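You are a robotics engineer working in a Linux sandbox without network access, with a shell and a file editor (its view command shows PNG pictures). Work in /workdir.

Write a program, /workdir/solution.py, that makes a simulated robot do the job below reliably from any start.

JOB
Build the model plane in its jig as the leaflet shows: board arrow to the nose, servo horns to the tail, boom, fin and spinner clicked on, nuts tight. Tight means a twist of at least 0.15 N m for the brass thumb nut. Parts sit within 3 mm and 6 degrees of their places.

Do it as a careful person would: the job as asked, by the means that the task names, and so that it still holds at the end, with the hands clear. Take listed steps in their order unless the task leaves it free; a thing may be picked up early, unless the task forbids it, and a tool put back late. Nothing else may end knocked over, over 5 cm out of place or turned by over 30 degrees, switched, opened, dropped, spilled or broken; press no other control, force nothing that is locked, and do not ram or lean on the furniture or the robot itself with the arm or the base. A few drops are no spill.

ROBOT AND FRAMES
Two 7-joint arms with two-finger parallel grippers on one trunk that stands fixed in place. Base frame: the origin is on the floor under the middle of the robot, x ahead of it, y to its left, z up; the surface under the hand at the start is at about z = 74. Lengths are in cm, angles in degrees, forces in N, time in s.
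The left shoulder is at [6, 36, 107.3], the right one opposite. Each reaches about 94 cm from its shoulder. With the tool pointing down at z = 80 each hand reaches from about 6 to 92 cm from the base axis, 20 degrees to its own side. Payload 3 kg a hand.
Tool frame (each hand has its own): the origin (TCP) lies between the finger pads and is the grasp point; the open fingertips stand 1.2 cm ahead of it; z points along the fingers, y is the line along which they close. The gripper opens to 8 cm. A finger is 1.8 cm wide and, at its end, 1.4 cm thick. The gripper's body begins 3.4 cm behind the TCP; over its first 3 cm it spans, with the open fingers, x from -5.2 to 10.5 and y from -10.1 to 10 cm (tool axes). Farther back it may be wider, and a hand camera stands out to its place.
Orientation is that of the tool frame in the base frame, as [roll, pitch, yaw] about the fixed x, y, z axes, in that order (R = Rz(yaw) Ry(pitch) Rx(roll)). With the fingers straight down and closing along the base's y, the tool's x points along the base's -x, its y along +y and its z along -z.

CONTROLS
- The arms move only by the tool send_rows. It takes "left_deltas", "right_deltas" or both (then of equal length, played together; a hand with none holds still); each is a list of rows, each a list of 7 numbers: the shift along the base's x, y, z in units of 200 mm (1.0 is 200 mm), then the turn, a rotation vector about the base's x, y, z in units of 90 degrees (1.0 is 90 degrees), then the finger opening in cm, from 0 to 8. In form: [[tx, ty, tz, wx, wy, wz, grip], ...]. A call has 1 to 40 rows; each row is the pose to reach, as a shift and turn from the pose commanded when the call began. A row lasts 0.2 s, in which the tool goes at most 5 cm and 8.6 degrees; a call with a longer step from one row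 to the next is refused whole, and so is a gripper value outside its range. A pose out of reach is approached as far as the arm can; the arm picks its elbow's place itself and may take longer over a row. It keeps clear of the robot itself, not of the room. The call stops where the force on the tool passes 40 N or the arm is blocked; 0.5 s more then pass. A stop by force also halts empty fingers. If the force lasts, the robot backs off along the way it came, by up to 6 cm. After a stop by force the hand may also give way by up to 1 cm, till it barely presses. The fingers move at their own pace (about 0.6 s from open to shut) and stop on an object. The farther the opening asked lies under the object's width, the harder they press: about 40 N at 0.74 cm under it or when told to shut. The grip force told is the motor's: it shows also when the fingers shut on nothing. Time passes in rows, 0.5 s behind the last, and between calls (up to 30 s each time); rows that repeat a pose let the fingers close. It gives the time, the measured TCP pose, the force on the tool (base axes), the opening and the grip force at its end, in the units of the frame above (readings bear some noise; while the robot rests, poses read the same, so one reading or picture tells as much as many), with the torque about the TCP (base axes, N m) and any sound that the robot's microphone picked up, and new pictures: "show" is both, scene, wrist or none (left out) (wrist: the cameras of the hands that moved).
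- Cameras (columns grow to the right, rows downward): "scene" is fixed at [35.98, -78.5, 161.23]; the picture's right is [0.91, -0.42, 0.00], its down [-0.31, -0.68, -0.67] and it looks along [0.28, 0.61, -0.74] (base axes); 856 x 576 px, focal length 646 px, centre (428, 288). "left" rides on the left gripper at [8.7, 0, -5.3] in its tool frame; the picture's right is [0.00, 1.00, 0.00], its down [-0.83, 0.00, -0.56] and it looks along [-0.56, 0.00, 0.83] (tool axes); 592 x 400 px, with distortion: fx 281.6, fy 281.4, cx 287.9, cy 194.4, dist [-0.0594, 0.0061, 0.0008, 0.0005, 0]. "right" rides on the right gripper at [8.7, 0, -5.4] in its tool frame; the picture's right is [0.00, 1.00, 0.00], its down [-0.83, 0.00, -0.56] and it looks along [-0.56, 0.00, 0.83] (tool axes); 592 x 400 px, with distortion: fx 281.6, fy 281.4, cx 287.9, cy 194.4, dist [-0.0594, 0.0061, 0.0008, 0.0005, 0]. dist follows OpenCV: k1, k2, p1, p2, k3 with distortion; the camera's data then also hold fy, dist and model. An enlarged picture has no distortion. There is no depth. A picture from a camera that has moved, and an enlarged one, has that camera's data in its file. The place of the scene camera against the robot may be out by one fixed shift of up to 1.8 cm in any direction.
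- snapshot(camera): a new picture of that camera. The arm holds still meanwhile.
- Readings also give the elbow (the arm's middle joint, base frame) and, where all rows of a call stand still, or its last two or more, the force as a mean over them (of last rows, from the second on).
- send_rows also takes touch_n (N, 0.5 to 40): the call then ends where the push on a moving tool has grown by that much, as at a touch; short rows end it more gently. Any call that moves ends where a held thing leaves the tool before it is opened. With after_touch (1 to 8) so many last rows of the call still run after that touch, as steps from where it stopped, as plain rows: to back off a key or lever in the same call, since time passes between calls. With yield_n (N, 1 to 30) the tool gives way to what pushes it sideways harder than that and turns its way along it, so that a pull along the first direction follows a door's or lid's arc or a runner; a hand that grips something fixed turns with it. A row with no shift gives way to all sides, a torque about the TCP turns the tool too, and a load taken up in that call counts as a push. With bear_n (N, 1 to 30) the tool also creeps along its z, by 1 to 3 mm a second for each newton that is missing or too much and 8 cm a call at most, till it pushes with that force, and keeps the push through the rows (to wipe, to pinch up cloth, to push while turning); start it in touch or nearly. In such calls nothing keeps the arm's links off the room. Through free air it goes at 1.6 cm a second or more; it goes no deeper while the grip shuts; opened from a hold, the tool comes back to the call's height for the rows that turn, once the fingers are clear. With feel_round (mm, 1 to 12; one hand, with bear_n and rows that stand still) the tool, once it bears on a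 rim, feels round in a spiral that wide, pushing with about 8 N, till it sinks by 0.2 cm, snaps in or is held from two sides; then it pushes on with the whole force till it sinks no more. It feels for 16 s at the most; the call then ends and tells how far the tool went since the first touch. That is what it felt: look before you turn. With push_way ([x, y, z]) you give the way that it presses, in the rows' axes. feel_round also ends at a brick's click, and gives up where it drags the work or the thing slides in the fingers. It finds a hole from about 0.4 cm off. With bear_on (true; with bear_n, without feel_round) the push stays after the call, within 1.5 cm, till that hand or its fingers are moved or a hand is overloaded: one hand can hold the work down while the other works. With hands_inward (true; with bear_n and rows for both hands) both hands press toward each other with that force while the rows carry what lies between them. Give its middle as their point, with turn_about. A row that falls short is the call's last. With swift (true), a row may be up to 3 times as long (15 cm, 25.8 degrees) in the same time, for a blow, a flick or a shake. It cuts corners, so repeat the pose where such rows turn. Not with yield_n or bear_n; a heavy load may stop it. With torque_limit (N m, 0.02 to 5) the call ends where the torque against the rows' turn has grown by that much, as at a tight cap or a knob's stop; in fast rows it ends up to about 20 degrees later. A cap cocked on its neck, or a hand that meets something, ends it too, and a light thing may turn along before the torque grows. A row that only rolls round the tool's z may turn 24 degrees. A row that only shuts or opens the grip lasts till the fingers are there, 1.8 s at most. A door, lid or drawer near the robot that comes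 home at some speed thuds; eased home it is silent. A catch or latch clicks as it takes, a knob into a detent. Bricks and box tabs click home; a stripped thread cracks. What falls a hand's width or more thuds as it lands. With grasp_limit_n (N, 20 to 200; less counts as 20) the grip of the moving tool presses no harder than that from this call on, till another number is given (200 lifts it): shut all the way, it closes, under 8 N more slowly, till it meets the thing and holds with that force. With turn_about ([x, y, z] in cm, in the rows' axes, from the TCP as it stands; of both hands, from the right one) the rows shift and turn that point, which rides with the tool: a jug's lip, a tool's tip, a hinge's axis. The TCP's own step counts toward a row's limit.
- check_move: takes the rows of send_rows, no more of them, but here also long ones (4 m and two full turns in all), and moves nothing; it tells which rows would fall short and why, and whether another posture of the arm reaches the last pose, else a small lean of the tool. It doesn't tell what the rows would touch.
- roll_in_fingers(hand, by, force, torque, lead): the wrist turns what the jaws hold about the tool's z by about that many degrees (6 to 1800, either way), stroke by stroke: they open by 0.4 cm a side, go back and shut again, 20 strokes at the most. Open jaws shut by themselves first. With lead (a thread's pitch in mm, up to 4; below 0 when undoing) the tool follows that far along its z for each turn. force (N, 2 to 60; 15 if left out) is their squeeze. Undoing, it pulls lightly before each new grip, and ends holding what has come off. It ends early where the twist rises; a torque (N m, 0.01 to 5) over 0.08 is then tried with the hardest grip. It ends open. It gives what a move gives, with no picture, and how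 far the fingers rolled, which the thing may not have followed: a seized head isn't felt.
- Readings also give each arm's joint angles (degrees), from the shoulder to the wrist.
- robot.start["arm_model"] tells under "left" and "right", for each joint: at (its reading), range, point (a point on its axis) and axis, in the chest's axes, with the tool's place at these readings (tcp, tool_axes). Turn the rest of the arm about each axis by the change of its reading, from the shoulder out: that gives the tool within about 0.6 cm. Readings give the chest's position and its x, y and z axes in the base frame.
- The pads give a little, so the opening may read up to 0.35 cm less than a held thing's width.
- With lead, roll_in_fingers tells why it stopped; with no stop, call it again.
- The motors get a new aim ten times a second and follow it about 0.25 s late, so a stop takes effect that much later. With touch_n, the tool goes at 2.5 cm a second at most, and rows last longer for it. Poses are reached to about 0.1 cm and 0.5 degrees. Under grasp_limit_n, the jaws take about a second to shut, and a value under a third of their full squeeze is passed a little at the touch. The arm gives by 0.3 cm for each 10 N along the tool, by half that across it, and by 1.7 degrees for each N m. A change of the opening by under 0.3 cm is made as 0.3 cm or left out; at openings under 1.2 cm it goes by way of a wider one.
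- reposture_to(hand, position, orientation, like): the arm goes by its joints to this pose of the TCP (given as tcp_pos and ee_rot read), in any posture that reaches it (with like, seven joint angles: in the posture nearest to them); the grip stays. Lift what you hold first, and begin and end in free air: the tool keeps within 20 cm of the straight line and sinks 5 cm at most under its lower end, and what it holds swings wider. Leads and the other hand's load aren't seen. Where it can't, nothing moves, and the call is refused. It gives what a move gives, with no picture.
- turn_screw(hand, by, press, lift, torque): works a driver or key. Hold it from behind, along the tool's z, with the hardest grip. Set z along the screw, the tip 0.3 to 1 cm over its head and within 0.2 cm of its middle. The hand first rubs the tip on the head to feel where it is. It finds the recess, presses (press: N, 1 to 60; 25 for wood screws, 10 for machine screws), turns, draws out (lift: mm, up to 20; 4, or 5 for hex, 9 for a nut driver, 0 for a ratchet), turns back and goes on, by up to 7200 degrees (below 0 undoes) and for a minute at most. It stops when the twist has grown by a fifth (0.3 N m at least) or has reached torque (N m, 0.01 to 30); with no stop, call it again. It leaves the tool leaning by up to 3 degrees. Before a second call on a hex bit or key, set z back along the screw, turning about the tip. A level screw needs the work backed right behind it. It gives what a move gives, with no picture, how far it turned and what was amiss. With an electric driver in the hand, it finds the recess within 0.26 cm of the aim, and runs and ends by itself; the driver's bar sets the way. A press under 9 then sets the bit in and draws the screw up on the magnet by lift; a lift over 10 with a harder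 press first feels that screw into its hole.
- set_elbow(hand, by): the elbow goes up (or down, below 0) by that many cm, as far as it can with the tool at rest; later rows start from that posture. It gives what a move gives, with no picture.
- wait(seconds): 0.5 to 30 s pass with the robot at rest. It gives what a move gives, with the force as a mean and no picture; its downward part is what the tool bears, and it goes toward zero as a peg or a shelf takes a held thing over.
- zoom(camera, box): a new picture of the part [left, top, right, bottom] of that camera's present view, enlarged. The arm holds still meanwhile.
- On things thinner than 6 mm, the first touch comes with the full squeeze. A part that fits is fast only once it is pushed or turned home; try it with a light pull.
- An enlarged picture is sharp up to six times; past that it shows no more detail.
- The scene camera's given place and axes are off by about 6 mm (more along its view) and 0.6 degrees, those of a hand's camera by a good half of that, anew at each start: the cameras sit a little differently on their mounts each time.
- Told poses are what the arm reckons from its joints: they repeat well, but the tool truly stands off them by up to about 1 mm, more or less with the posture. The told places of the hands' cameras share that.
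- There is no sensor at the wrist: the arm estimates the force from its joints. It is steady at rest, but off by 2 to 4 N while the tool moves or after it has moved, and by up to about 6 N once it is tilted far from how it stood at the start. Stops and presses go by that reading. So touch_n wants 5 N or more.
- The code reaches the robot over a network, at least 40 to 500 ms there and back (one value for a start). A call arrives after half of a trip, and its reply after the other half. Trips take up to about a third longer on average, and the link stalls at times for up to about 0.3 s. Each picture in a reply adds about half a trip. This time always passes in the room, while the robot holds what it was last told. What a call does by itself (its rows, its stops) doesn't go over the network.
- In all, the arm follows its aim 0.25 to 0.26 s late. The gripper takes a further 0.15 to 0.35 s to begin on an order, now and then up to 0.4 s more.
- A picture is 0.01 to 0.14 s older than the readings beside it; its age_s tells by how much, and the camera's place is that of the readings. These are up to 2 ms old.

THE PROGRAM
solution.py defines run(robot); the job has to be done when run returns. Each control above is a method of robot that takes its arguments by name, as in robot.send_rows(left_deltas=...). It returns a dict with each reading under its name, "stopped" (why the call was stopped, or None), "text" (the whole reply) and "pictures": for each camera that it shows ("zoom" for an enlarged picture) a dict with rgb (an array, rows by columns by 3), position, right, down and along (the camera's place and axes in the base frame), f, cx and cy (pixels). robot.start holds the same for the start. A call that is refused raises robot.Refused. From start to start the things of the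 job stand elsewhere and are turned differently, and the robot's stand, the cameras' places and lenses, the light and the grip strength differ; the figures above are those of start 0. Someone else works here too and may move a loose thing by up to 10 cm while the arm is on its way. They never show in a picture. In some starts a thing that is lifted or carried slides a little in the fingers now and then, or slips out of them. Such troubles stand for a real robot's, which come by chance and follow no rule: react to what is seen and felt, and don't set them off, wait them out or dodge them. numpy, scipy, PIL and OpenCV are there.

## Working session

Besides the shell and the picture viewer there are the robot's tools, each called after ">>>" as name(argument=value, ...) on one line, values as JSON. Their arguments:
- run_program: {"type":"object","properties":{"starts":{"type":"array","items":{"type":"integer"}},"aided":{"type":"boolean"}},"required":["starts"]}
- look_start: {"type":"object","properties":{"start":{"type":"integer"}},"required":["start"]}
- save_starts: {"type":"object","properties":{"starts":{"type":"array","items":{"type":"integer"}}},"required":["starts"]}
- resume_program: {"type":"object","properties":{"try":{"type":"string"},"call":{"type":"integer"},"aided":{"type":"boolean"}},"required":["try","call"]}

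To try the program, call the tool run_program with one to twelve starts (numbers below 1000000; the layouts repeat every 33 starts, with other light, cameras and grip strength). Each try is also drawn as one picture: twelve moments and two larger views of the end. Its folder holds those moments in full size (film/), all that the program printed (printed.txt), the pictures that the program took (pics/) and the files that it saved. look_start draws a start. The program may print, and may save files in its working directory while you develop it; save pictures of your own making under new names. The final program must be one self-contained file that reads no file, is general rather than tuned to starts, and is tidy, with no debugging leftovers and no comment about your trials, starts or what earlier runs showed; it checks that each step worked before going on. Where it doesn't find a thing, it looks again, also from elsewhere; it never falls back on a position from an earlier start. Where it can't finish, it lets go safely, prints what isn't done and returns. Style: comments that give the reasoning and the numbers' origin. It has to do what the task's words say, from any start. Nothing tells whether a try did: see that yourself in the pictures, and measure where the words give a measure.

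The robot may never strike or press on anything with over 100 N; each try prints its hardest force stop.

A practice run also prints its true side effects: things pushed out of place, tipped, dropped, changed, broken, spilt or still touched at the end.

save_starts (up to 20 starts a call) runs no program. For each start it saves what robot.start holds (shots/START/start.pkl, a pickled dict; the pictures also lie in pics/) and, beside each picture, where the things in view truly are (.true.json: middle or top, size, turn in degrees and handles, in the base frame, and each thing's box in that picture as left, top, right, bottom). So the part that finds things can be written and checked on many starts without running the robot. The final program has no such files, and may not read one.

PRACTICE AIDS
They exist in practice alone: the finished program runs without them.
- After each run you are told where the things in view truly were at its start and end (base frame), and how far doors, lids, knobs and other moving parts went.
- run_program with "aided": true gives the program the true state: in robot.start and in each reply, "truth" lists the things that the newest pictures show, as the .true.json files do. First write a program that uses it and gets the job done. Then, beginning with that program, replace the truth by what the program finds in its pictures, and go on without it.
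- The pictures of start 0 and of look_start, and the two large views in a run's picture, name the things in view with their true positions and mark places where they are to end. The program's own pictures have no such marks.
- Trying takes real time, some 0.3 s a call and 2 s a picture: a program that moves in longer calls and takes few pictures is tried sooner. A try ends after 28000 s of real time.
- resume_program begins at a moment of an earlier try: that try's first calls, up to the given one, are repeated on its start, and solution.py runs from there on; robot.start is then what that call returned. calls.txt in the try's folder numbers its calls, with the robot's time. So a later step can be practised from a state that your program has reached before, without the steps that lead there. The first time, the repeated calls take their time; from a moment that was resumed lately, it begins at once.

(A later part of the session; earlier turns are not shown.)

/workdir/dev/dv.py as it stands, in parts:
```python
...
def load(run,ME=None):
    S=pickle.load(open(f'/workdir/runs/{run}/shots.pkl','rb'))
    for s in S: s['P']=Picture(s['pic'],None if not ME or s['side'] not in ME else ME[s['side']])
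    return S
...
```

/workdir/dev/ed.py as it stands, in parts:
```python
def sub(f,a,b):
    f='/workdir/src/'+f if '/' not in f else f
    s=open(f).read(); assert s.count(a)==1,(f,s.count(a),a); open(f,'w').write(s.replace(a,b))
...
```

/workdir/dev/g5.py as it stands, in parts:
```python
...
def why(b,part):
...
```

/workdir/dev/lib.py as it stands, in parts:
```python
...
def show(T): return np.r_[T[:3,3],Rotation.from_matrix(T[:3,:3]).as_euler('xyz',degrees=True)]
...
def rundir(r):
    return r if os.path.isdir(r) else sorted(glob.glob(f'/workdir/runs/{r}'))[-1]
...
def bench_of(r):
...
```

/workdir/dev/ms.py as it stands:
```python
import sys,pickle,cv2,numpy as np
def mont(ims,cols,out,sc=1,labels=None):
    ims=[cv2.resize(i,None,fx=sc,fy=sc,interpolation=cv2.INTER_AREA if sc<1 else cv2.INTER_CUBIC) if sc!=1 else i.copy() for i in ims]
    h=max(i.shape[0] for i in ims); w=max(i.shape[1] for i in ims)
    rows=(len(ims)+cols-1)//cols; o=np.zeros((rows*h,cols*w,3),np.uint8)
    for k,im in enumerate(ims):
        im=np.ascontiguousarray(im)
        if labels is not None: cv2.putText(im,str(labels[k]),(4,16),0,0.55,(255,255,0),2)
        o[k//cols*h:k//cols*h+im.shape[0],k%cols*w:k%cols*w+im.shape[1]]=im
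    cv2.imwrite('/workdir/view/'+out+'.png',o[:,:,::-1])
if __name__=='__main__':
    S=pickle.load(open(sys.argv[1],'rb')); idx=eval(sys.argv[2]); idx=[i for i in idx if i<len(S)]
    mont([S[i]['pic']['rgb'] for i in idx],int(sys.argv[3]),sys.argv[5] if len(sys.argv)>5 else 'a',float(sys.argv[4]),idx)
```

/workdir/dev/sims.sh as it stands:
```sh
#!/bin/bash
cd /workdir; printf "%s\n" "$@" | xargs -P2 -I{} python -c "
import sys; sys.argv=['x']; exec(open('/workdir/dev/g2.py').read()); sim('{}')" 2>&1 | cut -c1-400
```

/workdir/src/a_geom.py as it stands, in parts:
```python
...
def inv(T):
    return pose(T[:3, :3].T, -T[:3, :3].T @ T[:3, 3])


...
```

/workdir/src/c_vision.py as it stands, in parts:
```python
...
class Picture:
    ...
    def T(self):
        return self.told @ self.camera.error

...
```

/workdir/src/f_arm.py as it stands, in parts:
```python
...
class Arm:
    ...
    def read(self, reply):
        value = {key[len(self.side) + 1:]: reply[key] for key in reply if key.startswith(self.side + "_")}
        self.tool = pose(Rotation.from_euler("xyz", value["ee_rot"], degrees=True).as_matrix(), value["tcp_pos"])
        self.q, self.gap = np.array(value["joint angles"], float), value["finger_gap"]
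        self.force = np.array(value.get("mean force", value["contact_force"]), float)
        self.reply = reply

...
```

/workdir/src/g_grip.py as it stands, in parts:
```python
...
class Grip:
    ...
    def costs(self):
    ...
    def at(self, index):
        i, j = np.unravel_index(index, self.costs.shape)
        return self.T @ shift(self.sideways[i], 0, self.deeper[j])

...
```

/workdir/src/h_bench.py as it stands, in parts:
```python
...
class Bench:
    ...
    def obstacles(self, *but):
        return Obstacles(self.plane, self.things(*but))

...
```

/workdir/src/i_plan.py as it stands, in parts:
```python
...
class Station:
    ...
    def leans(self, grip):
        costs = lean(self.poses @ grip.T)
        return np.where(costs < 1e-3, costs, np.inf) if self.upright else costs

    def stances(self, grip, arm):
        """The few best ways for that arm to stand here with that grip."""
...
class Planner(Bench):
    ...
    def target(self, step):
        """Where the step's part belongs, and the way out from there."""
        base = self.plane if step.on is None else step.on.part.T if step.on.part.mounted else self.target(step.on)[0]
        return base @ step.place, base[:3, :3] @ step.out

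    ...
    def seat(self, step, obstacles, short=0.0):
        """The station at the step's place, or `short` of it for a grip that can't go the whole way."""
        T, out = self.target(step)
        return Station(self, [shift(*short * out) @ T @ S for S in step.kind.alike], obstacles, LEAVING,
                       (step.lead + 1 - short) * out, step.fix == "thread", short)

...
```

```bash
cd /workdir && cat src/h_bench.py; cat dev/g2.py dev/g5.py dev/g6.py
```

```text
# ----------------------------------------------------------------------------------------------
# The bench: what stands where, and free moves between those things.
# ----------------------------------------------------------------------------------------------

TABLE = 74.0
STAND = Shape(FUSELAGE.solids + JIG.solids, step=0.2)


def looking(arm, eye, at, up):
    """The tool pose that puts the arm's camera at `eye`, looking at a point, with the picture's top toward `up`."""
    along = unit(np.subtract(at, eye))
    right = unit(np.cross(along, up))
    return pose(np.c_[right, np.cross(along, right), along], eye) @ inv(arm.mount @ arm.camera.error)


class Bench:
    def __init__(self, robot):
        self.robot = robot
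        self.arms = [Arm(robot, side) for side in ("left", "right")]
        self.plane, self.leaflet, self.parts = None, None, [Part(kind) for kind in KIT]

    def things(self, *but):
        fixed = [(FUSELAGE, self.plane), (JIG, self.plane), (NEXT_BENCH, self.plane), (LEAFLET, self.leaflet)]
        return [(shape, T) for shape, T in fixed + [(p.shape, p.T) for p in self.parts if p not in but] if T is not None]

    def obstacles(self, *but):
        return Obstacles(self.plane, self.things(*but))

    def log(self, *words):
        print(*words)

    def other(self, arm):
        return self.arms[arm is self.arms[0]]

    def room(self, arm, T, q, obstacles, opening, load=None):
        """The least gap round an arm in this posture, while the other is parked; `load` is (shape, pose in the tool)."""
        other = self.other(arm)
        # The balls are generous, and the fingertips end 1.2 cm ahead of the TCP.
        gaps = [*obstacles.hand_gaps(T, opening), T[2, 3] - self.plane[2, 3] - 1.2,
                obstacles.arm_gap(arm.chain.balls(q), other.balls(other.parked)) + 2.5]
        if load is not None:
            shape, place = load[0], T @ load[1]
            gaps += [obstacles.gap(shape, place), apply(place, shape.points)[:, 2].min() - self.plane[2, 3]]
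        return min(gaps)

    def way_out(self, arm, T, start, *among):
        """The nearest pose and posture with 2 cm of room that a straight line leads to from these, or None."""
        least = self.room(arm, T, start, *among)
        if least >= 2:
            return T, start
        back, aside = -T[:3, 2], self.plane[:3, 1] * np.sign(apply(inv(self.plane), T[:3, 3])[1])
        for way in unit([Z, Z + back, back, Z + aside, Z + 3 * aside, Z + unit(arm.chain.shoulder - T[:3, 3])]):
            q = start
            for distance in (0.6, 1.3, *np.arange(2.1, 18, 1.2)):
                here, last = shift(*distance * way) @ T, q
                q = arm.chain.posture(here, last, 1)[0]
                room = -1 if q is None or np.abs(q - last).max() > 25 else self.room(arm, here, q, *among)
                if room >= 2:
                    return here, q
                if room < min(least - 0.05, 0.25):
                    break
        return None

    def route(self, arm, start, end, *among):
        """Poses and postures that lead from start to end, or None.  The first and the last leg are straight; between
        them the arm goes by its joints, on a path that is known to about a cm, and as low as there is room."""
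        def raised(T, q, z):
            # Far out, the arm can only rise by drawing in as well.
            for back in (0, 3, 6, 10):
                high = shift(*back * unit((arm.chain.shoulder - T[:3, 3]) * (1, 1, 0)) + (0, 0, z - T[2, 3])) @ T
                posture = arm.chain.posture(high, q)[0]
                if posture is not None:
                    return high, posture
            return None, None

        first, last = self.way_out(arm, *start, *among), self.room(arm, *end, *among) > -0.2 and self.way_out(arm, *end, *among)
        for z in self.plane[2, 3] + np.array([0, 12, 16, 20, 25, 30, 36]) if first and last else ():
            way = [first] + [raised(T, q, z) for T, q in (first, last) if z > T[2, 3] + 1] + [last]
            if all(q is not None for _, q in way):
                path = np.vstack([np.linspace(a, b, int(np.abs(b - a)[:6].sum() / 3 + abs(b - a)[6] / 8) + 2)
                                  for (_, a), (_, b) in zip(way, way[1:])])
                if all(self.room(arm, arm.chain.forward(q), q, *among) > 1.5 for k in range(5) for q in path[k::5]):
                    return way + [end]
        return None

    def travel(self, arm, T, q=None, part=None):
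        """Takes the arm, and the part that it may hold, through free air to the pose T."""
        q = arm.chain.posture(T)[0] if q is None else q
        load = None if part is None else (part.shape, part.in_hand)
        among = self.obstacles(part), arm.gap, load
        way = q is not None and self.route(arm, (arm.aim, arm.q), (T, q), *among)
        if not way and q is not None:
            legs = [self.route(arm, *ends, *among) for ends in itertools.pairwise([(arm.aim, arm.q), (arm.parking, arm.parked), (T, q)])]
            way = all(legs) and legs[0][:-1] + legs[1][1:]
        if not way:
            raise Trouble(f"no free way for the {arm.side} arm")
        arm.go(way[0][0])
        for place, posture in way[1:-1]:
            arm.swing_to(posture, place)
        arm.go(T)

    def park(self, arm):
        if np.linalg.norm((arm.tool - arm.parking)[:3, 3]) > 1:
            self.travel(arm, arm.parking, arm.parked)

    def find_jig(self, pictures):
        """The plane's frame, from the jig's wood and then from the edges of jig and fuselage."""
        views = [View(picture, []) for picture in pictures]
        wood = Pattern(Shape(JIG.solids + [box(-13, 13, -4.5, 4.5, 6.58, 9.13, "lid")]), np.eye(4), "wood", 700)
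        # The task gives the table's height; the jig stands before the robot with the nose to its right.
        trials = np.array(list(itertools.product(range(40, 86, 2), range(-30, 41, 2), np.radians(range(-110, -69, 8)))))
        right, seen = wood.agreement(views, trials, TABLE)
        best = trials[np.argmax(right - 0.4 * seen)]
        _, share, T = max(wood.search(views, best, TABLE, best[2:]), default=(0, 0, np.eye(4)))
        fit = Fit(STAND, T, pictures, (1, 1, 0.3, 1e-3, 1e-3, 3), 1.2)
        return fit.T if share > 0.45 and fit.support > 0.42 else None

    def stations(self, arm):
        """Where the camera takes stock: over both sides of the jig, then close to the fuselage from three sides."""
        s = 1 if arm.side == "right" else -1
        outer, inner, mid = 37 * s - 3, 12 * s - 3, 3 * s
        return [((outer, -19, 40), (outer, -15, 0), -Y), ((inner, -19, 40), (inner, -15, 0), -Y),
                ((mid, -11, 27), (mid, 0, 8), -Y), ((mid + 11 * s, 0, 27), (mid, 0, 8), s * X),
                ((mid, 10, 27), (mid, 0, 8), Y), ((inner, 16, 36), (inner, 13, 0), Y), ((outer, 16, 36), (outer, 13, 0), Y)]

    def look_from(self, arm, eye, at, up):
        """Takes the camera there, or as far toward there as the arm goes with ease; returns whether it went."""
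        obstacles = self.obstacles()
        for back, rise in sorted(itertools.product(np.arange(0, 20, 2.5), (0, 4, 8)), key=sum):
            T = looking(arm, eye + back * unit((arm.chain.shoulder - eye) * (1, 1, 0)) + rise * Z, at, up)
            q, strain = arm.chain.posture(T)
            if strain < 4 and self.room(arm, T, q, obstacles, arm.gap) >= 2 \
                    and self.route(arm, (arm.aim, arm.q), (T, q), obstacles, arm.gap):
                self.travel(arm, T, q)
                return True
        return False

    def survey(self, round):
        """Pictures of the whole table.  Later rounds look from aside, behind and under what hid a thing before."""
        pictures, aside = [], np.array([(0, 0, 0), (7, -9, -2), (-7, 5, -2)][round])
        for arm in self.arms:
            self.park(self.other(arm))
            arm.jaws(8)
            for eye, at, up in self.stations(arm):
                if self.look_from(arm, *apply(self.plane, [eye + aside, at]), self.plane[:3, :3] @ up):
                    pictures.append(arm.picture())
        return pictures

    def calibrate(self, pictures):
        """Finds the plane's frame and both cameras' true mounts from the fuselage as each picture shows it."""
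        cameras = [arm.camera for arm in self.arms]
        for slack in (2.0, 0.5, 0.3):
            # The task gives the mounts' scatter, and that the table is level and at z = 74.
            spread = np.r_[9, 9, 0.1, 1e-5, 1e-5, 1, np.tile([0.4, 0.4, 0.6, 0.007, 0.007, 0.007], 2)]
            so_far = np.r_[0, 0, self.plane[2, 3] - TABLE, 0, 0, 0,
                           np.ravel([(camera.error[:3, 3], rotvec(camera.error)) for camera in cameras])]
            sightings = []
            for picture in pictures:
                fit = Fit(STAND, self.plane, [picture], (1, 1, 1, 1, 1, 1), slack, pivot=self.plane[:3, 3])
                if fit.support > 0.5 and fit.count > 150:
                    # A camera that truly sits elsewhere shows the fuselage moved the other way.
                    M = inv(fit.frame) @ picture.T
                    by_mount = np.block([[M[:3, :3], np.cross(M[:3, 3], M[:3, :3], axis=0)], [np.zeros((3, 3)), M[:3, :3]]])
                    J = np.hstack([np.eye(6)] + [-by_mount * (picture.camera is camera) for camera in cameras])
                    # The arm's own reckoning is off by some 0.6 mm and 0.08 degrees, differently in each posture.
                    wobble = by_mount @ np.diag([0.06] * 3 + [0.0014] * 3)
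                    sightings.append((J, fit.moved, np.linalg.inv(fit.covariance + wobble @ wobble.T)))
            step = np.zeros(18)
            for k in range(4):
                H, b = np.diag(spread ** -2), -so_far / spread ** 2
                for J, moved, weight in sightings:
                    rest = moved - J @ step
                    weight = weight / (1 + rest @ weight @ rest / 12) if k else weight
                    H, b = H + J.T @ weight @ J, b + J.T @ weight @ moved
                step = np.linalg.solve(H, b)
            self.plane = shift(*step[:3]) @ self.plane @ turn(Z, np.degrees(step[5]))
            for camera, error in zip(cameras, step[6:].reshape(2, 6)):
                camera.error = camera.error @ nudge(error)
        self.log("cal", len(sightings), show(self.plane), [show(c.error) for c in cameras], "rest", np.std([(m - J @ step)[:3] for J, m, _ in sightings], 0))
        return all(sum(J[:, k:k + 6].any() for J, _, _ in sightings) >= 3 for k in (6, 12))

    def find_leaflet(self, pictures):
        """The leaflet's pose: its face is white, and it stands behind the jig."""
        views = [View(picture, [(STAND, self.plane)]) for picture in pictures]
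        face = apply(turn(X, 58), [(x, y, 0) for x in np.arange(-20.5, 21) for y in (0.5, 1.5, 3)]
                     + [(s * 20.5, y, 0) for s in SIDES for y in range(4, 14)])
        beside = [(x, y, 0) for x in np.arange(-20.5, 21) for y in (-0.5, -1.5)] \
            + [(s * x, y, 0) for s in SIDES for x in (21.5, 22.5) for y in np.arange(0, 4, 0.4)]
        trials = [self.plane @ shift(x, y, 0) @ turn(Z, a) for x in range(-12, 9) for y in np.arange(17, 31, 0.5) for a in range(-6, 7, 2)]
        contrast = np.zeros(len(trials))
        for points, sign in ((face, 1), (beside, -1)):
            points = np.array([apply(T, points) for T in trials])
            white, seen = np.sum([view.sample(0, points) for view in views], 0).sum(2)
            contrast += sign * white / (seen + 1)
        fit = Fit(LEAFLET, trials[contrast.argmax()], pictures, (1, 1, 0.05, 0.1, 0.1, 2), 1.0, others=[(STAND, self.plane)],
                  region=lambda points: points[:, 1] < 0.63 * points[:, 2] + 0.1)
        self.log("leaflet", contrast.max(), fit.support, show(inv(self.plane) @ fit.T))
        return fit.T if contrast.max() > 0.15 and fit.support > 0.6 else None

    def on_table(self, point):
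        x, y, _ = apply(inv(self.plane), point)
        return -64 < x < 54 and -43 < y < 43

    def settle(self, part, T, pictures, slack):
        """Fits a part that lies on the table to the edges in these pictures."""
        near = [p for p in pictures if p.inside(p.project(apply(T, part.shape.middle)), -20)]
        near = sorted(near, key=lambda p: -p.scale(T[:3, 3]))[:5]
        tilt = 4 if part.kind is SPINNER else 0.1
        fit = Fit(part.shape, T, near, (slack, slack, 0.05, tilt, tilt, 60 * slack / part.shape.radius), slack,
                  others=self.things(part))
        fit.T = part.kind.levelled(fit.T)
        return fit

    def locate(self, parts, pictures, dropped=False):
        """Looks for these parts in the pictures; returns whether all were found.  The others are left without a pose."""
        for part in parts:
            part.T = None
        views = [View(picture, self.things()) for picture in pictures]
        for kind in dict.fromkeys(part.kind for part in parts):
            wanted = [part for part in parts if part.kind is kind]
            patterns = itertools.chain(*kind.patterns[:None if dropped else kind.usual])
            found = [(merit, share, T, apply(T, kind.shape.middle))
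                     for merit, share, T in candidates(patterns, views, self.plane[2, 3], self.on_table) if share > 0.55]
            places = []
            while found and len(places) < len(wanted) + 3:
                # Colours tell the place; whether it is this part, and which way it lies, its edges tell better.
                most, _, _, middle = found[0]
                here = [np.linalg.norm(f[3] - middle) < max(0.5 * kind.shape.radius, 1.0) for f in found]
                rivals = []
                for merit, share, T, _ in itertools.compress(found, here):
                    if merit > 0.6 * most and len(rivals) < 6 and not any(kind.same(T, other, 0.5, 8) for _, other in rivals):
                        rivals.append((share, T))
                found = [f for f, taken in zip(found, here) if not taken]
                fits = [(self.settle(wanted[0], T, pictures, 0.6), share) for share, T in rivals]
                places.append(max(((fit.support + 0.7 * share + 0.1 * min(most, 1), fit) for fit, share in fits), key=lambda f: f[0]))
                self.log(f"{kind.name:18s} merit {most:.2f}", " ".join(f"{s:.2f}/{f.support:.2f}" for f, s in fits), show(places[-1][1].T))
            for _, fit in sorted(places, key=lambda f: -f[0]):
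                if wanted and fit.support > 0.4 and self.obstacles().gap(kind.shape, fit.T) > -0.4:
                    wanted.pop(0).T = kind.grounded(fit.T, self.plane[2, 3])
                    for view in views:
                        view.strike(kind.shape, fit.T)
        return all(part.T is not None for part in parts)
"plays the job through without a robot, from a survey's state"
exec(open('/workdir/dev/lib.py').read())
def describe(m):
    t=lambda T:'%+.0f'%(np.degrees(np.arccos(np.clip(-T[2,2],-1,1)))*(1 if T[2,0]>=0 else -1))
    return f"{m.arm.side[0]} c{m.cost:.1f} w{m.grip.width:.1f}+{m.opening-m.grip.width:.1f}/{m.release-m.grip.width:.1f} {t(m.source@m.hold)}>{t(m.goal@m.hold)} h{m.hold[:3,3]}"+(' short' if m.put.short else '')
def _go(s,T,*a,**k):
    q=s.chain.posture(T,s.q,1)[0]
    if q is None: raise Trouble('out of reach')
    s.aim=s.tool=T; s.q=q
def _sw(s,q,T): s.aim=s.tool=T; s.q=q
def _jaws(s,o): s.gap=s.opening=o
Arm.go,Arm.swing_to,Arm.jaws=_go,_sw,_jaws
class Sim(Job):
    def take(s,part,move):
        s.park(s.other(move.arm)); s.travel(move.arm,*move.hover); move.arm.go(move.source@move.hold); move.arm.jaws(move.grip.width); part.in_hand=inv(move.hold); s.n+=1
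    def set_down(s,part,move,T):
        s.travel(move.arm,shift(0,0,3)@T@move.hold,part=part); move.arm.go(T@move.hold); s.let_go(move.arm,part,move.release); part.T=part.kind.settled(part.T,s.plane[2,3])
    def draw_out(s,part,move):
        move.arm.go(move.goal@move.hold); s.let_go(move.arm,part,move.release); part.T=move.goal@inv(move.source)@(move.turned if s.n%2 else move.source)
    def insert(s,step,move): s.travel(move.arm,*move.above,part=step.part); move.arm.go(move.goal@move.hold)
    def press(s,arm,step): arm.clicked=True; step.part.in_hand=inv(arm.tool)@step.kind.nearest(s.target(step)[0],arm.tool@step.part.in_hand)
    def tighten(s,arm): return True
    def check_seat(s,arm,step):
        T,out=s.target(step); T=step.kind.nearest(T,step.part.T); d=(step.part.T-T)[:3,3]@out
        if out[2]>.9: d=min(d,.18) if step.fix=='click' else 0
        step.part.T=shift(*d*out)@T; return d
    def search(s,part): raise Failure('missing '+part.kind.name)
    def log(s,*w):
        t=time.time()-s.t; s.t=time.time(); line=' '.join(map(str,w)); s.lines.append('%4.1fs '%t+line)
        if s.verbose: print(s.lines[-1],flush=True)
        if 'TROUBLE' in line or 'blocked' in line or 'drag' in line or t>15 or ' c' in line and float(line.split(' c')[1].split()[0])>5: s.notes.append('[%.0fs %s]'%(t,line.split(' h[')[0]))
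        if sum('TROUBLE' in n for n in s.notes)>1: raise Failure('troubles')
def sim(r,verbose=False,change=None):
    global Job
    J,Job=Job,Sim; b=bench_of(r); Job=J; b.t=t0=time.time(); b.lines=[]; b.notes=[]; b.verbose=verbose; b.n=0
    if change: change(b)
    try: b.build(); b.finish(); end='ok'
    except (Trouble,Failure) as e: end='FAIL '+str(e)
    print(r,'%.0fs'%(time.time()-t0),b.n,'moves',end,' '.join(b.notes),flush=True); open(rundir(r)+'/sim.txt','w').write('\n'.join(b.lines)+'\n'); return b
if sys.argv[0].endswith('g2.py'):
    for r in sys.argv[1:]: sim(r,len(sys.argv)==2)
exec(open('/workdir/dev/g2.py').read())
from collections import Counter
def why(b,part):
    st=b.source(part,part.T,b.obstacles(part)); C=Counter(); best=[]
    for g in part.kind.grips:
        if g.costs.min()==np.inf: continue
        for T,c in zip(st.poses,st.leans(g)):
            if c==np.inf: continue
            cr=g.costs+g.crowding(T,st.points,b.plane[2,3],st.margins)
            if cr.min()==np.inf: C['crowded']+=1; continue
            tool=T@g.at(cr.argmin())
            for arm in b.arms:
                q,s=arm.chain.posture(tool); o=b.other(arm)
                if q is None: C['reach']+=1
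                elif s>=8: C['strain']+=1; best.append((round(s,1),q.round()))
                elif st.obstacles.arm_gap(arm.chain.balls(q),o.balls(o.parked))<=-.5: C['armgap']+=1
                else: C['ok']+=1
    m=apply(part.T,part.shape.middle)
    print('   ',part.kind.name,'at',apply(inv(b.plane),m),'yaw %.0f'%show(inv(b.plane)@part.T)[5],'r',[round(np.linalg.norm((m-a.chain.shoulder)[:2]),1) for a in b.arms],dict(C),sorted(best,key=lambda x:x[0])[:1])
def top(b,part,size=26,px=14):
    "a plan view round a part"
    c=apply(inv(b.plane)@part.T,part.shape.middle); im=np.full((size*px,size*px,3),255,np.uint8)
    S=[(apply(inv(b.plane)@T,s.points),sh is part.shape and T is part.T) for sh,T in b.things() for s in sh.solids]
    for P,me in sorted(S,key=lambda s:s[0][:,2].max()):
        uv=np.c_[size/2-(P[:,0]-c[0])*-1,size/2-(P[:,1]-c[1])]*px; h=int(np.clip(230-P[:,2].max()*18,30,255)); ov=im.copy()
        cv2.fillConvexPoly(ov,cv2.convexHull(uv.astype(np.int32)),(255,0,0) if me else (h,h,255 if P[:,2].min()>1 else h)); im=cv2.addWeighted(ov,.7,im,.3,0)
    cv2.rectangle(im,(0,0),(size*px-1,size*px-1),(0,0,0)); return im
if sys.argv[0].endswith('g5.py'):
  ims=[]
  for r in sys.argv[1:]:
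    last=[]; old=Sim.blockers
    def bl(s,step,w): last.append(step.part); return old(s,step,w)
    Sim.blockers=bl; b=sim(r); Sim.blockers=old
    if last: why(b,last[-1]); ims.append(top(b,last[-1]))
  mont(ims,4,'a',1)
exec(open('/workdir/dev/g2.py').read())
old=Bench.travel
def tr(s,arm,T,q=None,part=None):
    try: old(s,arm,T,q,part)
    except Trouble:
        q=arm.chain.posture(T)[0] if q is None else q; load=None if part is None else (part.shape,part.in_hand); am=(s.obstacles(part),arm.gap,load); o=s.other(arm)
        print('from',show(inv(s.plane)@arm.aim),arm.q,'\nto',show(inv(s.plane)@T),q,'load',part and part.kind.name,'gap',arm.gap)
        for TT,qq in ((arm.aim,arm.q),(T,q)):
            w=s.way_out(arm,TT,qq,*am); print('  room',s.room(arm,TT,qq,*am),am[0].hand_gaps(TT,arm.gap),am[0].arm_gap(arm.chain.balls(qq),o.balls(o.parked)),'out',w and (show(inv(s.plane)@w[0])[:3],w[1]))
        raise Failure('way')
Bench.travel=tr
for r in sys.argv[1:]: sim(r)
```

```bash
cd /workdir; cat dev/lib.py dev/rec.py; ls runs; for r in 031_start38 031_start40 030_start34 031_start77; do echo $r; tail -4 runs/$r*/sim.txt; done
```

```text
import os; os.environ["OPENBLAS_NUM_THREADS"]="1"
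import warnings; warnings.filterwarnings('ignore',message='Gimbal')
import sys,pickle,json,glob,time
sys.path.insert(0,'/workdir/dev')
for _f in sorted(glob.glob('/workdir/src/*.py')): exec(compile(open(_f).read(),_f,'exec'))
from ms import mont
np.set_printoptions(precision=2,suppress=True,linewidth=190)
def show(T): return np.r_[T[:3,3],Rotation.from_matrix(T[:3,:3]).as_euler('xyz',degrees=True)]
def tp(o,s): return pose(Rotation.from_euler('xyz',o[s+'_ee_rot'],degrees=True).as_matrix(),o[s+'_tcp_pos'])
def overlay(p,items,sc=1,others=(),sig=1.3):
    im=cv2.resize(p.rgb,None,fx=sc,fy=sc,interpolation=cv2.INTER_CUBIC)
    for sh,T in items:
        t=Trace(p,sh,T,3*sig,[(a,b) for a,b in list(items)+list(others) if a is not sh or b is not T],most=1500)
        if not len(t.at): continue
        su=t.support(inv(p.T)@T,sig)
        for uv,s in zip(t.uv,su):
            u,v=((uv+.5)*sc-.5).round().astype(int); im[v,u]=(0,255,0) if s>.4 else (255,0,0); im[v,min(u+1,im.shape[1]-1)]=im[v,u]
    return im
def unpack(o):
    o=dict(o)
    if o.get('pictures'): o['pictures']={k:{**v,'rgb':cv2.imdecode(np.frombuffer(v['rgb'],np.uint8),1)} for k,v in o['pictures'].items()}
    return o
def rundir(r):
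    return r if os.path.isdir(r) else sorted(glob.glob(f'/workdir/runs/{r}'))[-1]
def readlog(r):
    L=[]
    with open(rundir(r)+'/log.pkl','rb') as f:
        while True:
            try: L.append(pickle.load(f))
            except EOFError: return L
class Fake:
    class Refused(Exception): pass
    def __init__(s,st): s.start=st
def survey_of(r,count=14):
    L=readlog(r); st=unpack(L[0][1]); b=Bench(Fake(st)); first=[Picture(st['pictures'][a.side],a.camera,fingers(a.tool,8)) for a in b.arms]; P=[]
    for e in L[1:]:
        if e[0]!='call': continue
        o=unpack(e[3])
        if 'left_tcp_pos' in o:
            for a in b.arms: a.read(o); a.aim=a.tool
        elif e[1]=='snapshot':
            a=b.arms[e[2]['camera']=='right']; P.append(Picture(o['pictures'][a.side],a.camera,fingers(a.tool,a.gap)))
            if len(P)==2 and P[0].camera is not P[1].camera: first,P=P,[]
            if len(P)==count: break
    return b,first,P
def bench_of(r):
    d=rundir(r)
    with open(d+'/log.pkl','rb') as f: st=unpack(pickle.load(f)[1])
    S=pickle.load(open(d+'/state.pkl','rb')); b=(Job if 'Job' in globals() else Planner)(Fake(st))
    b.plane,b.leaflet=S['plane'],S['leaflet']
    for a,(e,c) in zip(b.arms,S['cams']):
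        a.camera.error,a.camera.cast=e,c; a.aim=a.tool=a.parking; a.q=a.chain.posture(a.parking)[0]
    for p,T in zip(b.parts,S['parts']): p.T=None if T is None else p.kind.grounded(T,b.plane[2,3])
    return b
class Log:
    """a run's calls; at(n) puts the bench's arms as they were after call n and gives that call's picture"""
    def __init__(s,r):
        s.d=rundir(r); L=readlog(r); s.calls=[e for e in L if e[0]=='call']; s.states=pickle.load(open(s.d+'/states.pkl','rb'))
        s.b=Job(Fake(unpack(L[0][1]))); s.b.log=lambda *a:None
    def state(s,n):
        S=[S for S in s.states if S['n']<=n][-1]; b=s.b; b.plane,b.leaflet=S['plane'],S['leaflet']
        for a,(e,c) in zip(b.arms,S['cams']): a.camera.error,a.camera.cast=e,c
        for p,T,m in zip(b.parts,S['parts'],S['mounted']): p.T,p.mounted=T,m
        return b
    def at(s,n):
        o=next(e[3] for e in s.calls[n-1::-1] if 'left_tcp_pos' in e[3])
        for a in s.b.arms: a.read(o); a.aim=a.tool
        e=s.calls[n-1]; s.arm=s.b.arms[(e[2].get('camera') or e[2].get('hand') or ('left' if 'left_deltas' in e[2] else 'right'))=='right']
        if e[3].get('pictures'): return Picture(list(unpack(e[3])['pictures'].values())[0],s.arm.camera,fingers(s.arm.tool,s.arm.gap))


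import pickle as _pk, time as _tm, traceback as _tb
np.set_printoptions(precision=2, suppress=True, linewidth=200)
def _pack(o):
    o = dict(o)
    if o.get("pictures"):
        o["pictures"] = {k: {**v, "rgb": cv2.imencode(".png", np.ascontiguousarray(v["rgb"]))[1].tobytes()} for k, v in o["pictures"].items()}
    return o
class Recorder:
    """dev only: keeps every call and reply"""
    def __init__(self, robot):
        self._r, self.start, self.Refused = robot, robot.start, robot.Refused
        self._f = open("log.pkl", "wb"); self.n = 0
        self.note("start", _pack(robot.start))
    def note(self, *a):
        _pk.dump(a, self._f); self._f.flush()
    def __getattr__(self, name):
        def call(**kw):
            try: o = getattr(self._r, name)(**kw)
            except self.Refused as e:
                self.note("refused", name, kw, str(e)); print("REFUSED", name, str(e)[:200]); raise
            self.n += 1; self.t = o.get("t") or self.__dict__.get("t")
            self.note("call", name, kw, _pack(o))
            return o
        return call
def guarded(f):
    def run(robot):
        robot = Recorder(robot); t0 = _tm.time()
        try: f(robot)
        except Exception:
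            _tb.print_exc(limit=-3)
        print(robot.n, "calls, sim %.0f s, real %.0f s" % (getattr(robot, "t", 0) or 0, _tm.time() - t0))
    return run

import warnings; warnings.filterwarnings('ignore',message='Gimbal')
def show(T): return np.r_[T[:3,3],Rotation.from_matrix(T[:3,:3]).as_euler('xyz',degrees=True)]
def describe(m):
    t=lambda T:'%+.0f'%(np.degrees(np.arccos(np.clip(-T[2,2],-1,1)))*(1 if T[2,0]>=0 else -1))
    return f"{m.arm.side[0]} c{m.cost:.1f} w{m.grip.width:.1f}+{m.opening-m.grip.width:.1f}/{m.release-m.grip.width:.1f} {t(m.source@m.hold)}>{t(m.goal@m.hold)} h{m.hold[:3,3]}"
def state_of(b):
    return dict(plane=b.plane, leaflet=b.leaflet, cams=[(a.camera.error, a.camera.cast) for a in b.arms], parts=[p.T for p in b.parts],
                mounted=[p.mounted for p in b.parts], arms=[(a.aim, a.opening, 0) for a in b.arms], pushes=[p.pushes for p in b.parts], seen=[p.last_seen for p in b.parts], n=b.robot.n)
def harness(b):
    f = open("log.txt", "w"); states = []
    def log(*w): f.write("%d " % b.robot.n + " ".join(map(str, w)) + "\n"); f.flush()
    def checkpoint():
        states.append(state_of(b)); _pk.dump(states, open("states.pkl", "wb"))
        if len(states) == 1: _pk.dump(states[0], open("state.pkl", "wb"))
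    b.log, b.checkpoint = log, checkpoint
def restore(b, S):
    b.plane, b.leaflet = S["plane"], S["leaflet"]
    for a, (e, c), (aim, op, ck) in zip(b.arms, S["cams"], S["arms"]): a.camera.error, a.camera.cast, a.aim, a.opening = e, c, aim, op
    for p, T, m in zip(b.parts, S["parts"], S["mounted"]): p.T, p.mounted = T, m
    for p, k, s in zip(b.parts, S.get("pushes", []), S.get("seen", [])): p.pushes, p.last_seen = k, s
def said(arm): return " / ".join(arm.reply["text"].split("chest axes")[1].split("\n")[1:])[:420]
def resumed(robot, blob):
    import base64, zlib
    start, S = _pk.loads(zlib.decompress(base64.b64decode(blob)))
    robot._f.seek(0); robot._f.truncate(); robot.note("start", start)
    for _ in range(S["n"]): robot.note("call", "old", {}, {})
    robot.n = S["n"]
    robot.start = {**start, "pictures": {k: {**v, "rgb": cv2.imdecode(np.frombuffer(v["rgb"], np.uint8), 1)} for k, v in start["pictures"].items()}}
    b = Job(robot); harness(b); restore(b, S); o = robot.wait(seconds=0.5)
    for a in b.arms: a.read(o)
    b.checkpoint(); return b
002_start1
003_start2
004_start2
005_start2
007_start3
008_start10
008_start11
009_start10
009_start11
010_start11
011_start3
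012_start44
013_start44
014_start44
015_start0
015_start1
015_start10
015_start11
015_start2
015_start3
015_start4
015_start5
015_start6
015_start7
015_start8
015_start9
016_start6
017_start0
018_start3
019_start0
020_start0
021_start0
022_start0
023_start0
024_start0
025_start0
026_start0
027_start0
028_start0
029_start0
030_start34
031_start35
031_start37
031_start38
031_start39
031_start40
031_start41
031_start42
031_start43
031_start45
031_start77
031_start38
 2.2s thumb nut stop r c0.0 w2.4+1.2/0.7 -0>-0 h[-0.   0.   1.4]
 2.0s motor drag [-0.78 -2.9 ] r c5.5 w3.2+0.6/0.6 +10>+10 h[-0.    0.16  2.54]
 3.5s motor stop r c2.8 w2.8+0.6/0.7 -10>-10 h[0.78 0.   3.09]
 5.1s propeller blocked by []
031_start40
 3.5s thumb nut stop l c0.0 w2.4+1.2/0.7 +0>-0 h[-0.   0.   1.4]
 3.6s thumb nut stop r c1.1 w2.4+1.2/0.7 +30>+30 h[0.04 0.   1.92]
 2.3s propeller drag [-2.9   0.78] l c3.7 w1.5+0.6/0.6 -10>-10 h[ 0.17 -0.04  1.48]
74.7s propeller blocked by []
030_start34
 3.5s bridge drag [ 6.5  11.26] l c5.6 w3.5+0.6/0.6 -10>-10 h[0.18 5.37 1.47]
 2.3s thumb nut stop r c0.6 w2.4+1.2/0.7 +10>+10 h[0.12 0.   1.53]
 3.3s thumb nut stop l c0.2 w2.4+1.2/0.7 +0>-0 h[-0.   0.   1.4]
68.4s propeller blocked by []
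031_start77
 6.0s bridge drag [-9.19  9.19] l c6.8 w6.6+1.2/1.2 +30>+30 h[-0.72  4.02  1.66]
 2.9s thumb nut stop l c0.4 w2.4+1.2/0.7 -20>-20 h[0.12 0.   1.61]
39.6s propeller drag [-3.   5.2] l c0.5 w1.5+1.2/1.2 -0>-0 h[0.  0.  1.4]
74.6s propeller blocked by []
```

```bash
cd /workdir && cat > dev/g7.py <<'EOF'
"why does a part have no way to its seat: the state at the failure is pickled"
exec(open('/workdir/dev/g5.py').read().split("if sys.argv[0].endswith('g5.py')")[0].replace("if sys.argv[0].endswith('g2.py')","if 0"))
def at_step(r,name,keep=True):
    "all earlier steps mounted; loose later parts stay"
    global Job
    J,Job=Job,Sim; b=bench_of(r); Job=J; b.t=time.time(); b.lines=[]; b.notes=[]; b.verbose=True; b.n=0
    k=[s.kind.name for s in b.steps].index(name)
    for s in b.steps[:k]: s.part.T=b.target(s)[0]; s.part.mounted=True
    return b,b.steps[k]
def seatwhy(b,step):
    part=step.part; ob=b.obstacles(part)
    for short in (0,.55):
        st=b.seat(step,ob,short); C=Counter(); ok=[]
        for g in part.kind.grips:
            if g.costs.min()==np.inf: C['own']+=1; continue
            if st.leans(g).min()==np.inf: C['lean']+=1; continue
            for arm in st.arms:
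                s=st.stances(g,arm)
                if not s: C[arm.side+' crowd' if all((g.costs+x.crowding).min()==np.inf for x in st.known[g]) else arm.side+' reach']+=1
                for x in s:
                    tool=x.T@g.at((g.costs+x.crowding).argmin()); loc=inv(b.plane)@tool
                    ok.append((arm.side[0],round(float((g.costs+x.crowding).min()+x.cost),1),loc[:3,2].round(2),loc[:3,0].round(1)))
        print('short',short,dict(C)); [print('   ',*o) for o in sorted(ok,key=lambda o:o[1])[:8]]
if sys.argv[0].endswith('g7.py'):
    for r in sys.argv[2:]:
        b,step=at_step(r,sys.argv[1]); print(r,show(b.plane)); why(b,step.part); seatwhy(b,step)
EOF
python dev/g7.py propeller 031_start38 031_start40 031_start77 031_start37
```

```text
031_start38 [ 67.09  -3.47  74.06   0.     0.   -90.03]
    propeller at [-8.72 12.62  0.5 ] yaw 115 r [np.float64(79.9), np.float64(84.5)] {'crowded': 44} []
short 0 {'left crowd': 24, 'right crowd': 24, 'own': 28, 'left reach': 20}
    r 1.1 [-0.5  -0.   -0.87] [-0.9  0.   0.5]
    r 1.1 [-0.5  -0.   -0.87] [-0.9 -0.   0.5]
    r 1.6 [-0.64 -0.   -0.77] [-0.8  0.   0.6]
    r 1.6 [-0.64 -0.   -0.77] [-0.8 -0.   0.6]
    r 1.9 [-0.77 -0.   -0.64] [-0.6  0.   0.8]
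    r 1.9 [-0.77 -0.   -0.64] [ 0.6  0.  -0.8]
    r 1.9 [-0.77 -0.   -0.64] [-0.6 -0.   0.8]
    r 1.9 [-0.77 -0.   -0.64] [ 0.6 -0.  -0.8]
short 0.55 {'left crowd': 24, 'right crowd': 24, 'own': 28, 'left reach': 20}
    r 0.4 [-0.5  -0.   -0.87] [-0.9  0.   0.5]
    r 0.4 [-0.5  -0.   -0.87] [-0.9 -0.   0.5]
    r 0.7 [-0.64 -0.   -0.77] [-0.8  0.   0.6]
    r 0.7 [-0.64 -0.   -0.77] [-0.8 -0.   0.6]
    r 0.9 [-0.77 -0.   -0.64] [-0.6  0.   0.8]
    r 0.9 [-0.77 -0.   -0.64] [ 0.6  0.  -0.8]
    r 0.9 [-0.77 -0.   -0.64] [-0.6 -0.   0.8]
    r 0.9 [-0.77 -0.   -0.64] [ 0.6 -0.  -0.8]
031_start40 [ 62.07   1.49  74.02  -0.    -0.   -90.04]
    propeller at [-22.67  18.02   0.5 ] yaw -25 r [np.float64(75.1), np.float64(95.5)] {'crowded': 44} []
short 0 {'left crowd': 24, 'right crowd': 24, 'own': 28, 'left reach': 20}
    r 1.1 [-0.5  -0.   -0.87] [-0.9  0.   0.5]
    r 1.1 [-0.5   0.   -0.87] [-0.9  0.   0.5]
    r 1.6 [-0.64 -0.   -0.77] [-0.8  0.   0.6]
    r 1.6 [-0.64  0.   -0.77] [-0.8  0.   0.6]
    r 1.9 [-0.77 -0.   -0.64] [-0.6  0.   0.8]
    r 1.9 [-0.77  0.   -0.64] [ 0.6 -0.  -0.8]
    r 1.9 [-0.77  0.   -0.64] [-0.6  0.   0.8]
    r 1.9 [-0.77 -0.   -0.64] [ 0.6 -0.  -0.8]
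short 0.55 {'left crowd': 24, 'right crowd': 24, 'own': 28, 'left reach': 20}
    r 0.4 [-0.5  -0.   -0.87] [-0.9  0.   0.5]
    r 0.4 [-0.5   0.   -0.87] [-0.9  0.   0.5]
    r 0.7 [-0.64 -0.   -0.77] [-0.8  0.   0.6]
    r 0.7 [-0.64  0.   -0.77] [-0.8  0.   0.6]
    r 1.0 [-0.77 -0.   -0.64] [-0.6  0.   0.8]
    r 1.0 [-0.77  0.   -0.64] [ 0.6 -0.  -0.8]
    r 1.0 [-0.77  0.   -0.64] [-0.6  0.   0.8]
    r 1.0 [-0.77 -0.   -0.64] [ 0.6 -0.  -0.8]
031_start77 [ 62.11  -8.52  74.05   0.    -0.   -90.06]
    propeller at [-26.71  17.96   0.5 ] yaw 8 r [np.float64(76.2), np.float64(91.8)] {'crowded': 36, 'ok': 8, 'reach': 8} []
short 0 {'left crowd': 24, 'right crowd': 24, 'own': 28, 'left reach': 20}
    r 1.1 [-0.5  -0.   -0.87] [-0.9  0.   0.5]
    r 1.1 [-0.5   0.   -0.87] [-0.9  0.   0.5]
    r 1.6 [-0.64 -0.   -0.77] [-0.8  0.   0.6]
    r 1.6 [-0.64  0.   -0.77] [-0.8  0.   0.6]
    r 1.9 [-0.77 -0.   -0.64] [-0.6  0.   0.8]
    r 1.9 [-0.77  0.   -0.64] [ 0.6 -0.  -0.8]
    r 1.9 [-0.77  0.   -0.64] [-0.6  0.   0.8]
    r 1.9 [-0.77 -0.   -0.64] [ 0.6 -0.  -0.8]
short 0.55 {'left crowd': 24, 'right crowd': 24, 'own': 28, 'left reach': 20}
    r 0.4 [-0.5  -0.   -0.87] [-0.9  0.   0.5]
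    r 0.4 [-0.5   0.   -0.87] [-0.9  0.   0.5]
    r 0.6 [-0.64 -0.   -0.77] [-0.8  0.   0.6]
    r 0.6 [-0.64  0.   -0.77] [-0.8  0.   0.6]
    r 0.9 [-0.77 -0.   -0.64] [-0.6  0.   0.8]
    r 0.9 [-0.77  0.   -0.64] [ 0.6 -0.  -0.8]
    r 0.9 [-0.77  0.   -0.64] [-0.6  0.   0.8]
    r 0.9 [-0.77 -0.   -0.64] [ 0.6 -0.  -0.8]
031_start37 [ 61.97   1.67  74.05   0.     0.   -89.96]
    propeller at [-33.24  -5.2    0.5 ] yaw 160 r [np.float64(50.7), np.float64(87.2)] {'crowded': 42, 'ok': 2, 'reach': 2} []
short 0 {'left crowd': 24, 'right crowd': 24, 'own': 28, 'left reach': 20}
    r 1.1 [-0.5  -0.   -0.87] [-0.9  0.   0.5]
    r 1.1 [-0.5   0.   -0.87] [-0.9  0.   0.5]
    r 1.6 [-0.64 -0.   -0.77] [-0.8  0.   0.6]
    r 1.6 [-0.64  0.   -0.77] [-0.8  0.   0.6]
    r 1.9 [-0.77 -0.   -0.64] [-0.6  0.   0.8]
    r 1.9 [-0.77  0.   -0.64] [ 0.6 -0.  -0.8]
    r 1.9 [-0.77  0.   -0.64] [-0.6  0.   0.8]
    r 1.9 [-0.77 -0.   -0.64] [ 0.6 -0.  -0.8]
short 0.55 {'left crowd': 24, 'right crowd': 24, 'own': 28, 'left reach': 20}
    r 0.4 [-0.5  -0.   -0.87] [-0.9  0.   0.5]
    r 0.4 [-0.5   0.   -0.87] [-0.9  0.   0.5]
    r 0.7 [-0.64 -0.   -0.77] [-0.8  0.   0.6]
    r 0.7 [-0.64  0.   -0.77] [-0.8  0.   0.6]
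    r 1.0 [-0.77 -0.   -0.64] [-0.6  0.   0.8]
    r 1.0 [-0.77  0.   -0.64] [ 0.6 -0.  -0.8]
    r 1.0 [-0.77  0.   -0.64] [-0.6  0.   0.8]
    r 1.0 [-0.77 -0.   -0.64] [ 0.6 -0.  -0.8]
```

```bash
cd /workdir && python - <<'EOF'
exec(open('dev/ed.py').read())
sub('dev/g2.py',"    print(r,'%.0fs'","    pickle.dump([(p.T,p.mounted) for p in b.parts],open(rundir(r)+'/simend.pkl','wb'))\n    print(r,'%.0fs'")
sub('dev/g2.py',"if sys.argv[0].endswith('g2.py'):","""def sim_end(r):
    global Job
    J,Job=Job,Sim; b=bench_of(r); Job=J; b.t=time.time(); b.lines=[]; b.notes=[]; b.verbose=True; b.n=0
    for p,(T,m) in zip(b.parts,pickle.load(open(rundir(r)+'/simend.pkl','rb'))): p.T,p.mounted=T,m
    return b
if sys.argv[0].endswith('g2.py'):""")
EOF
cat dev/ed.py; time dev/sims.sh 031_start77 031_start40
```

```text
def sub(f,a,b):
    f='/workdir/src/'+f if '/' not in f else f
    s=open(f).read(); assert s.count(a)==1,(f,s.count(a),a); open(f,'w').write(s.replace(a,b))
def between(f,a,z,b):
    "replace from the start of a up to (not including) z"
    f='/workdir/src/'+f if '/' not in f else f
    s=open(f).read(); assert s.count(a)==1,(f,s.count(a),a); i=s.index(a); j=s.index(z,i+len(a)) if z else len(s); open(f,'w').write(s[:i]+b+s[j:])
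031_start40 101s 14 moves FAIL the propeller lies where no hand can take it [2s propeller drag [-2.9   0.78] l c3.7 w1.5+0.6/0.6 -10>-10] [75s propeller blocked by []]
031_start77 143s 14 moves FAIL the propeller lies where no hand can take it [6s bridge drag [-9.19  9.19] l c6.8 w6.6+1.2/1.2 +30>+30] [40s propeller drag [-3.   5.2] l c0.5 w1.5+1.2/1.2 -0>-0] [75s propeller blocked by []]
real	2m23.894s
user	4m3.769s
sys	0m0.159s
```

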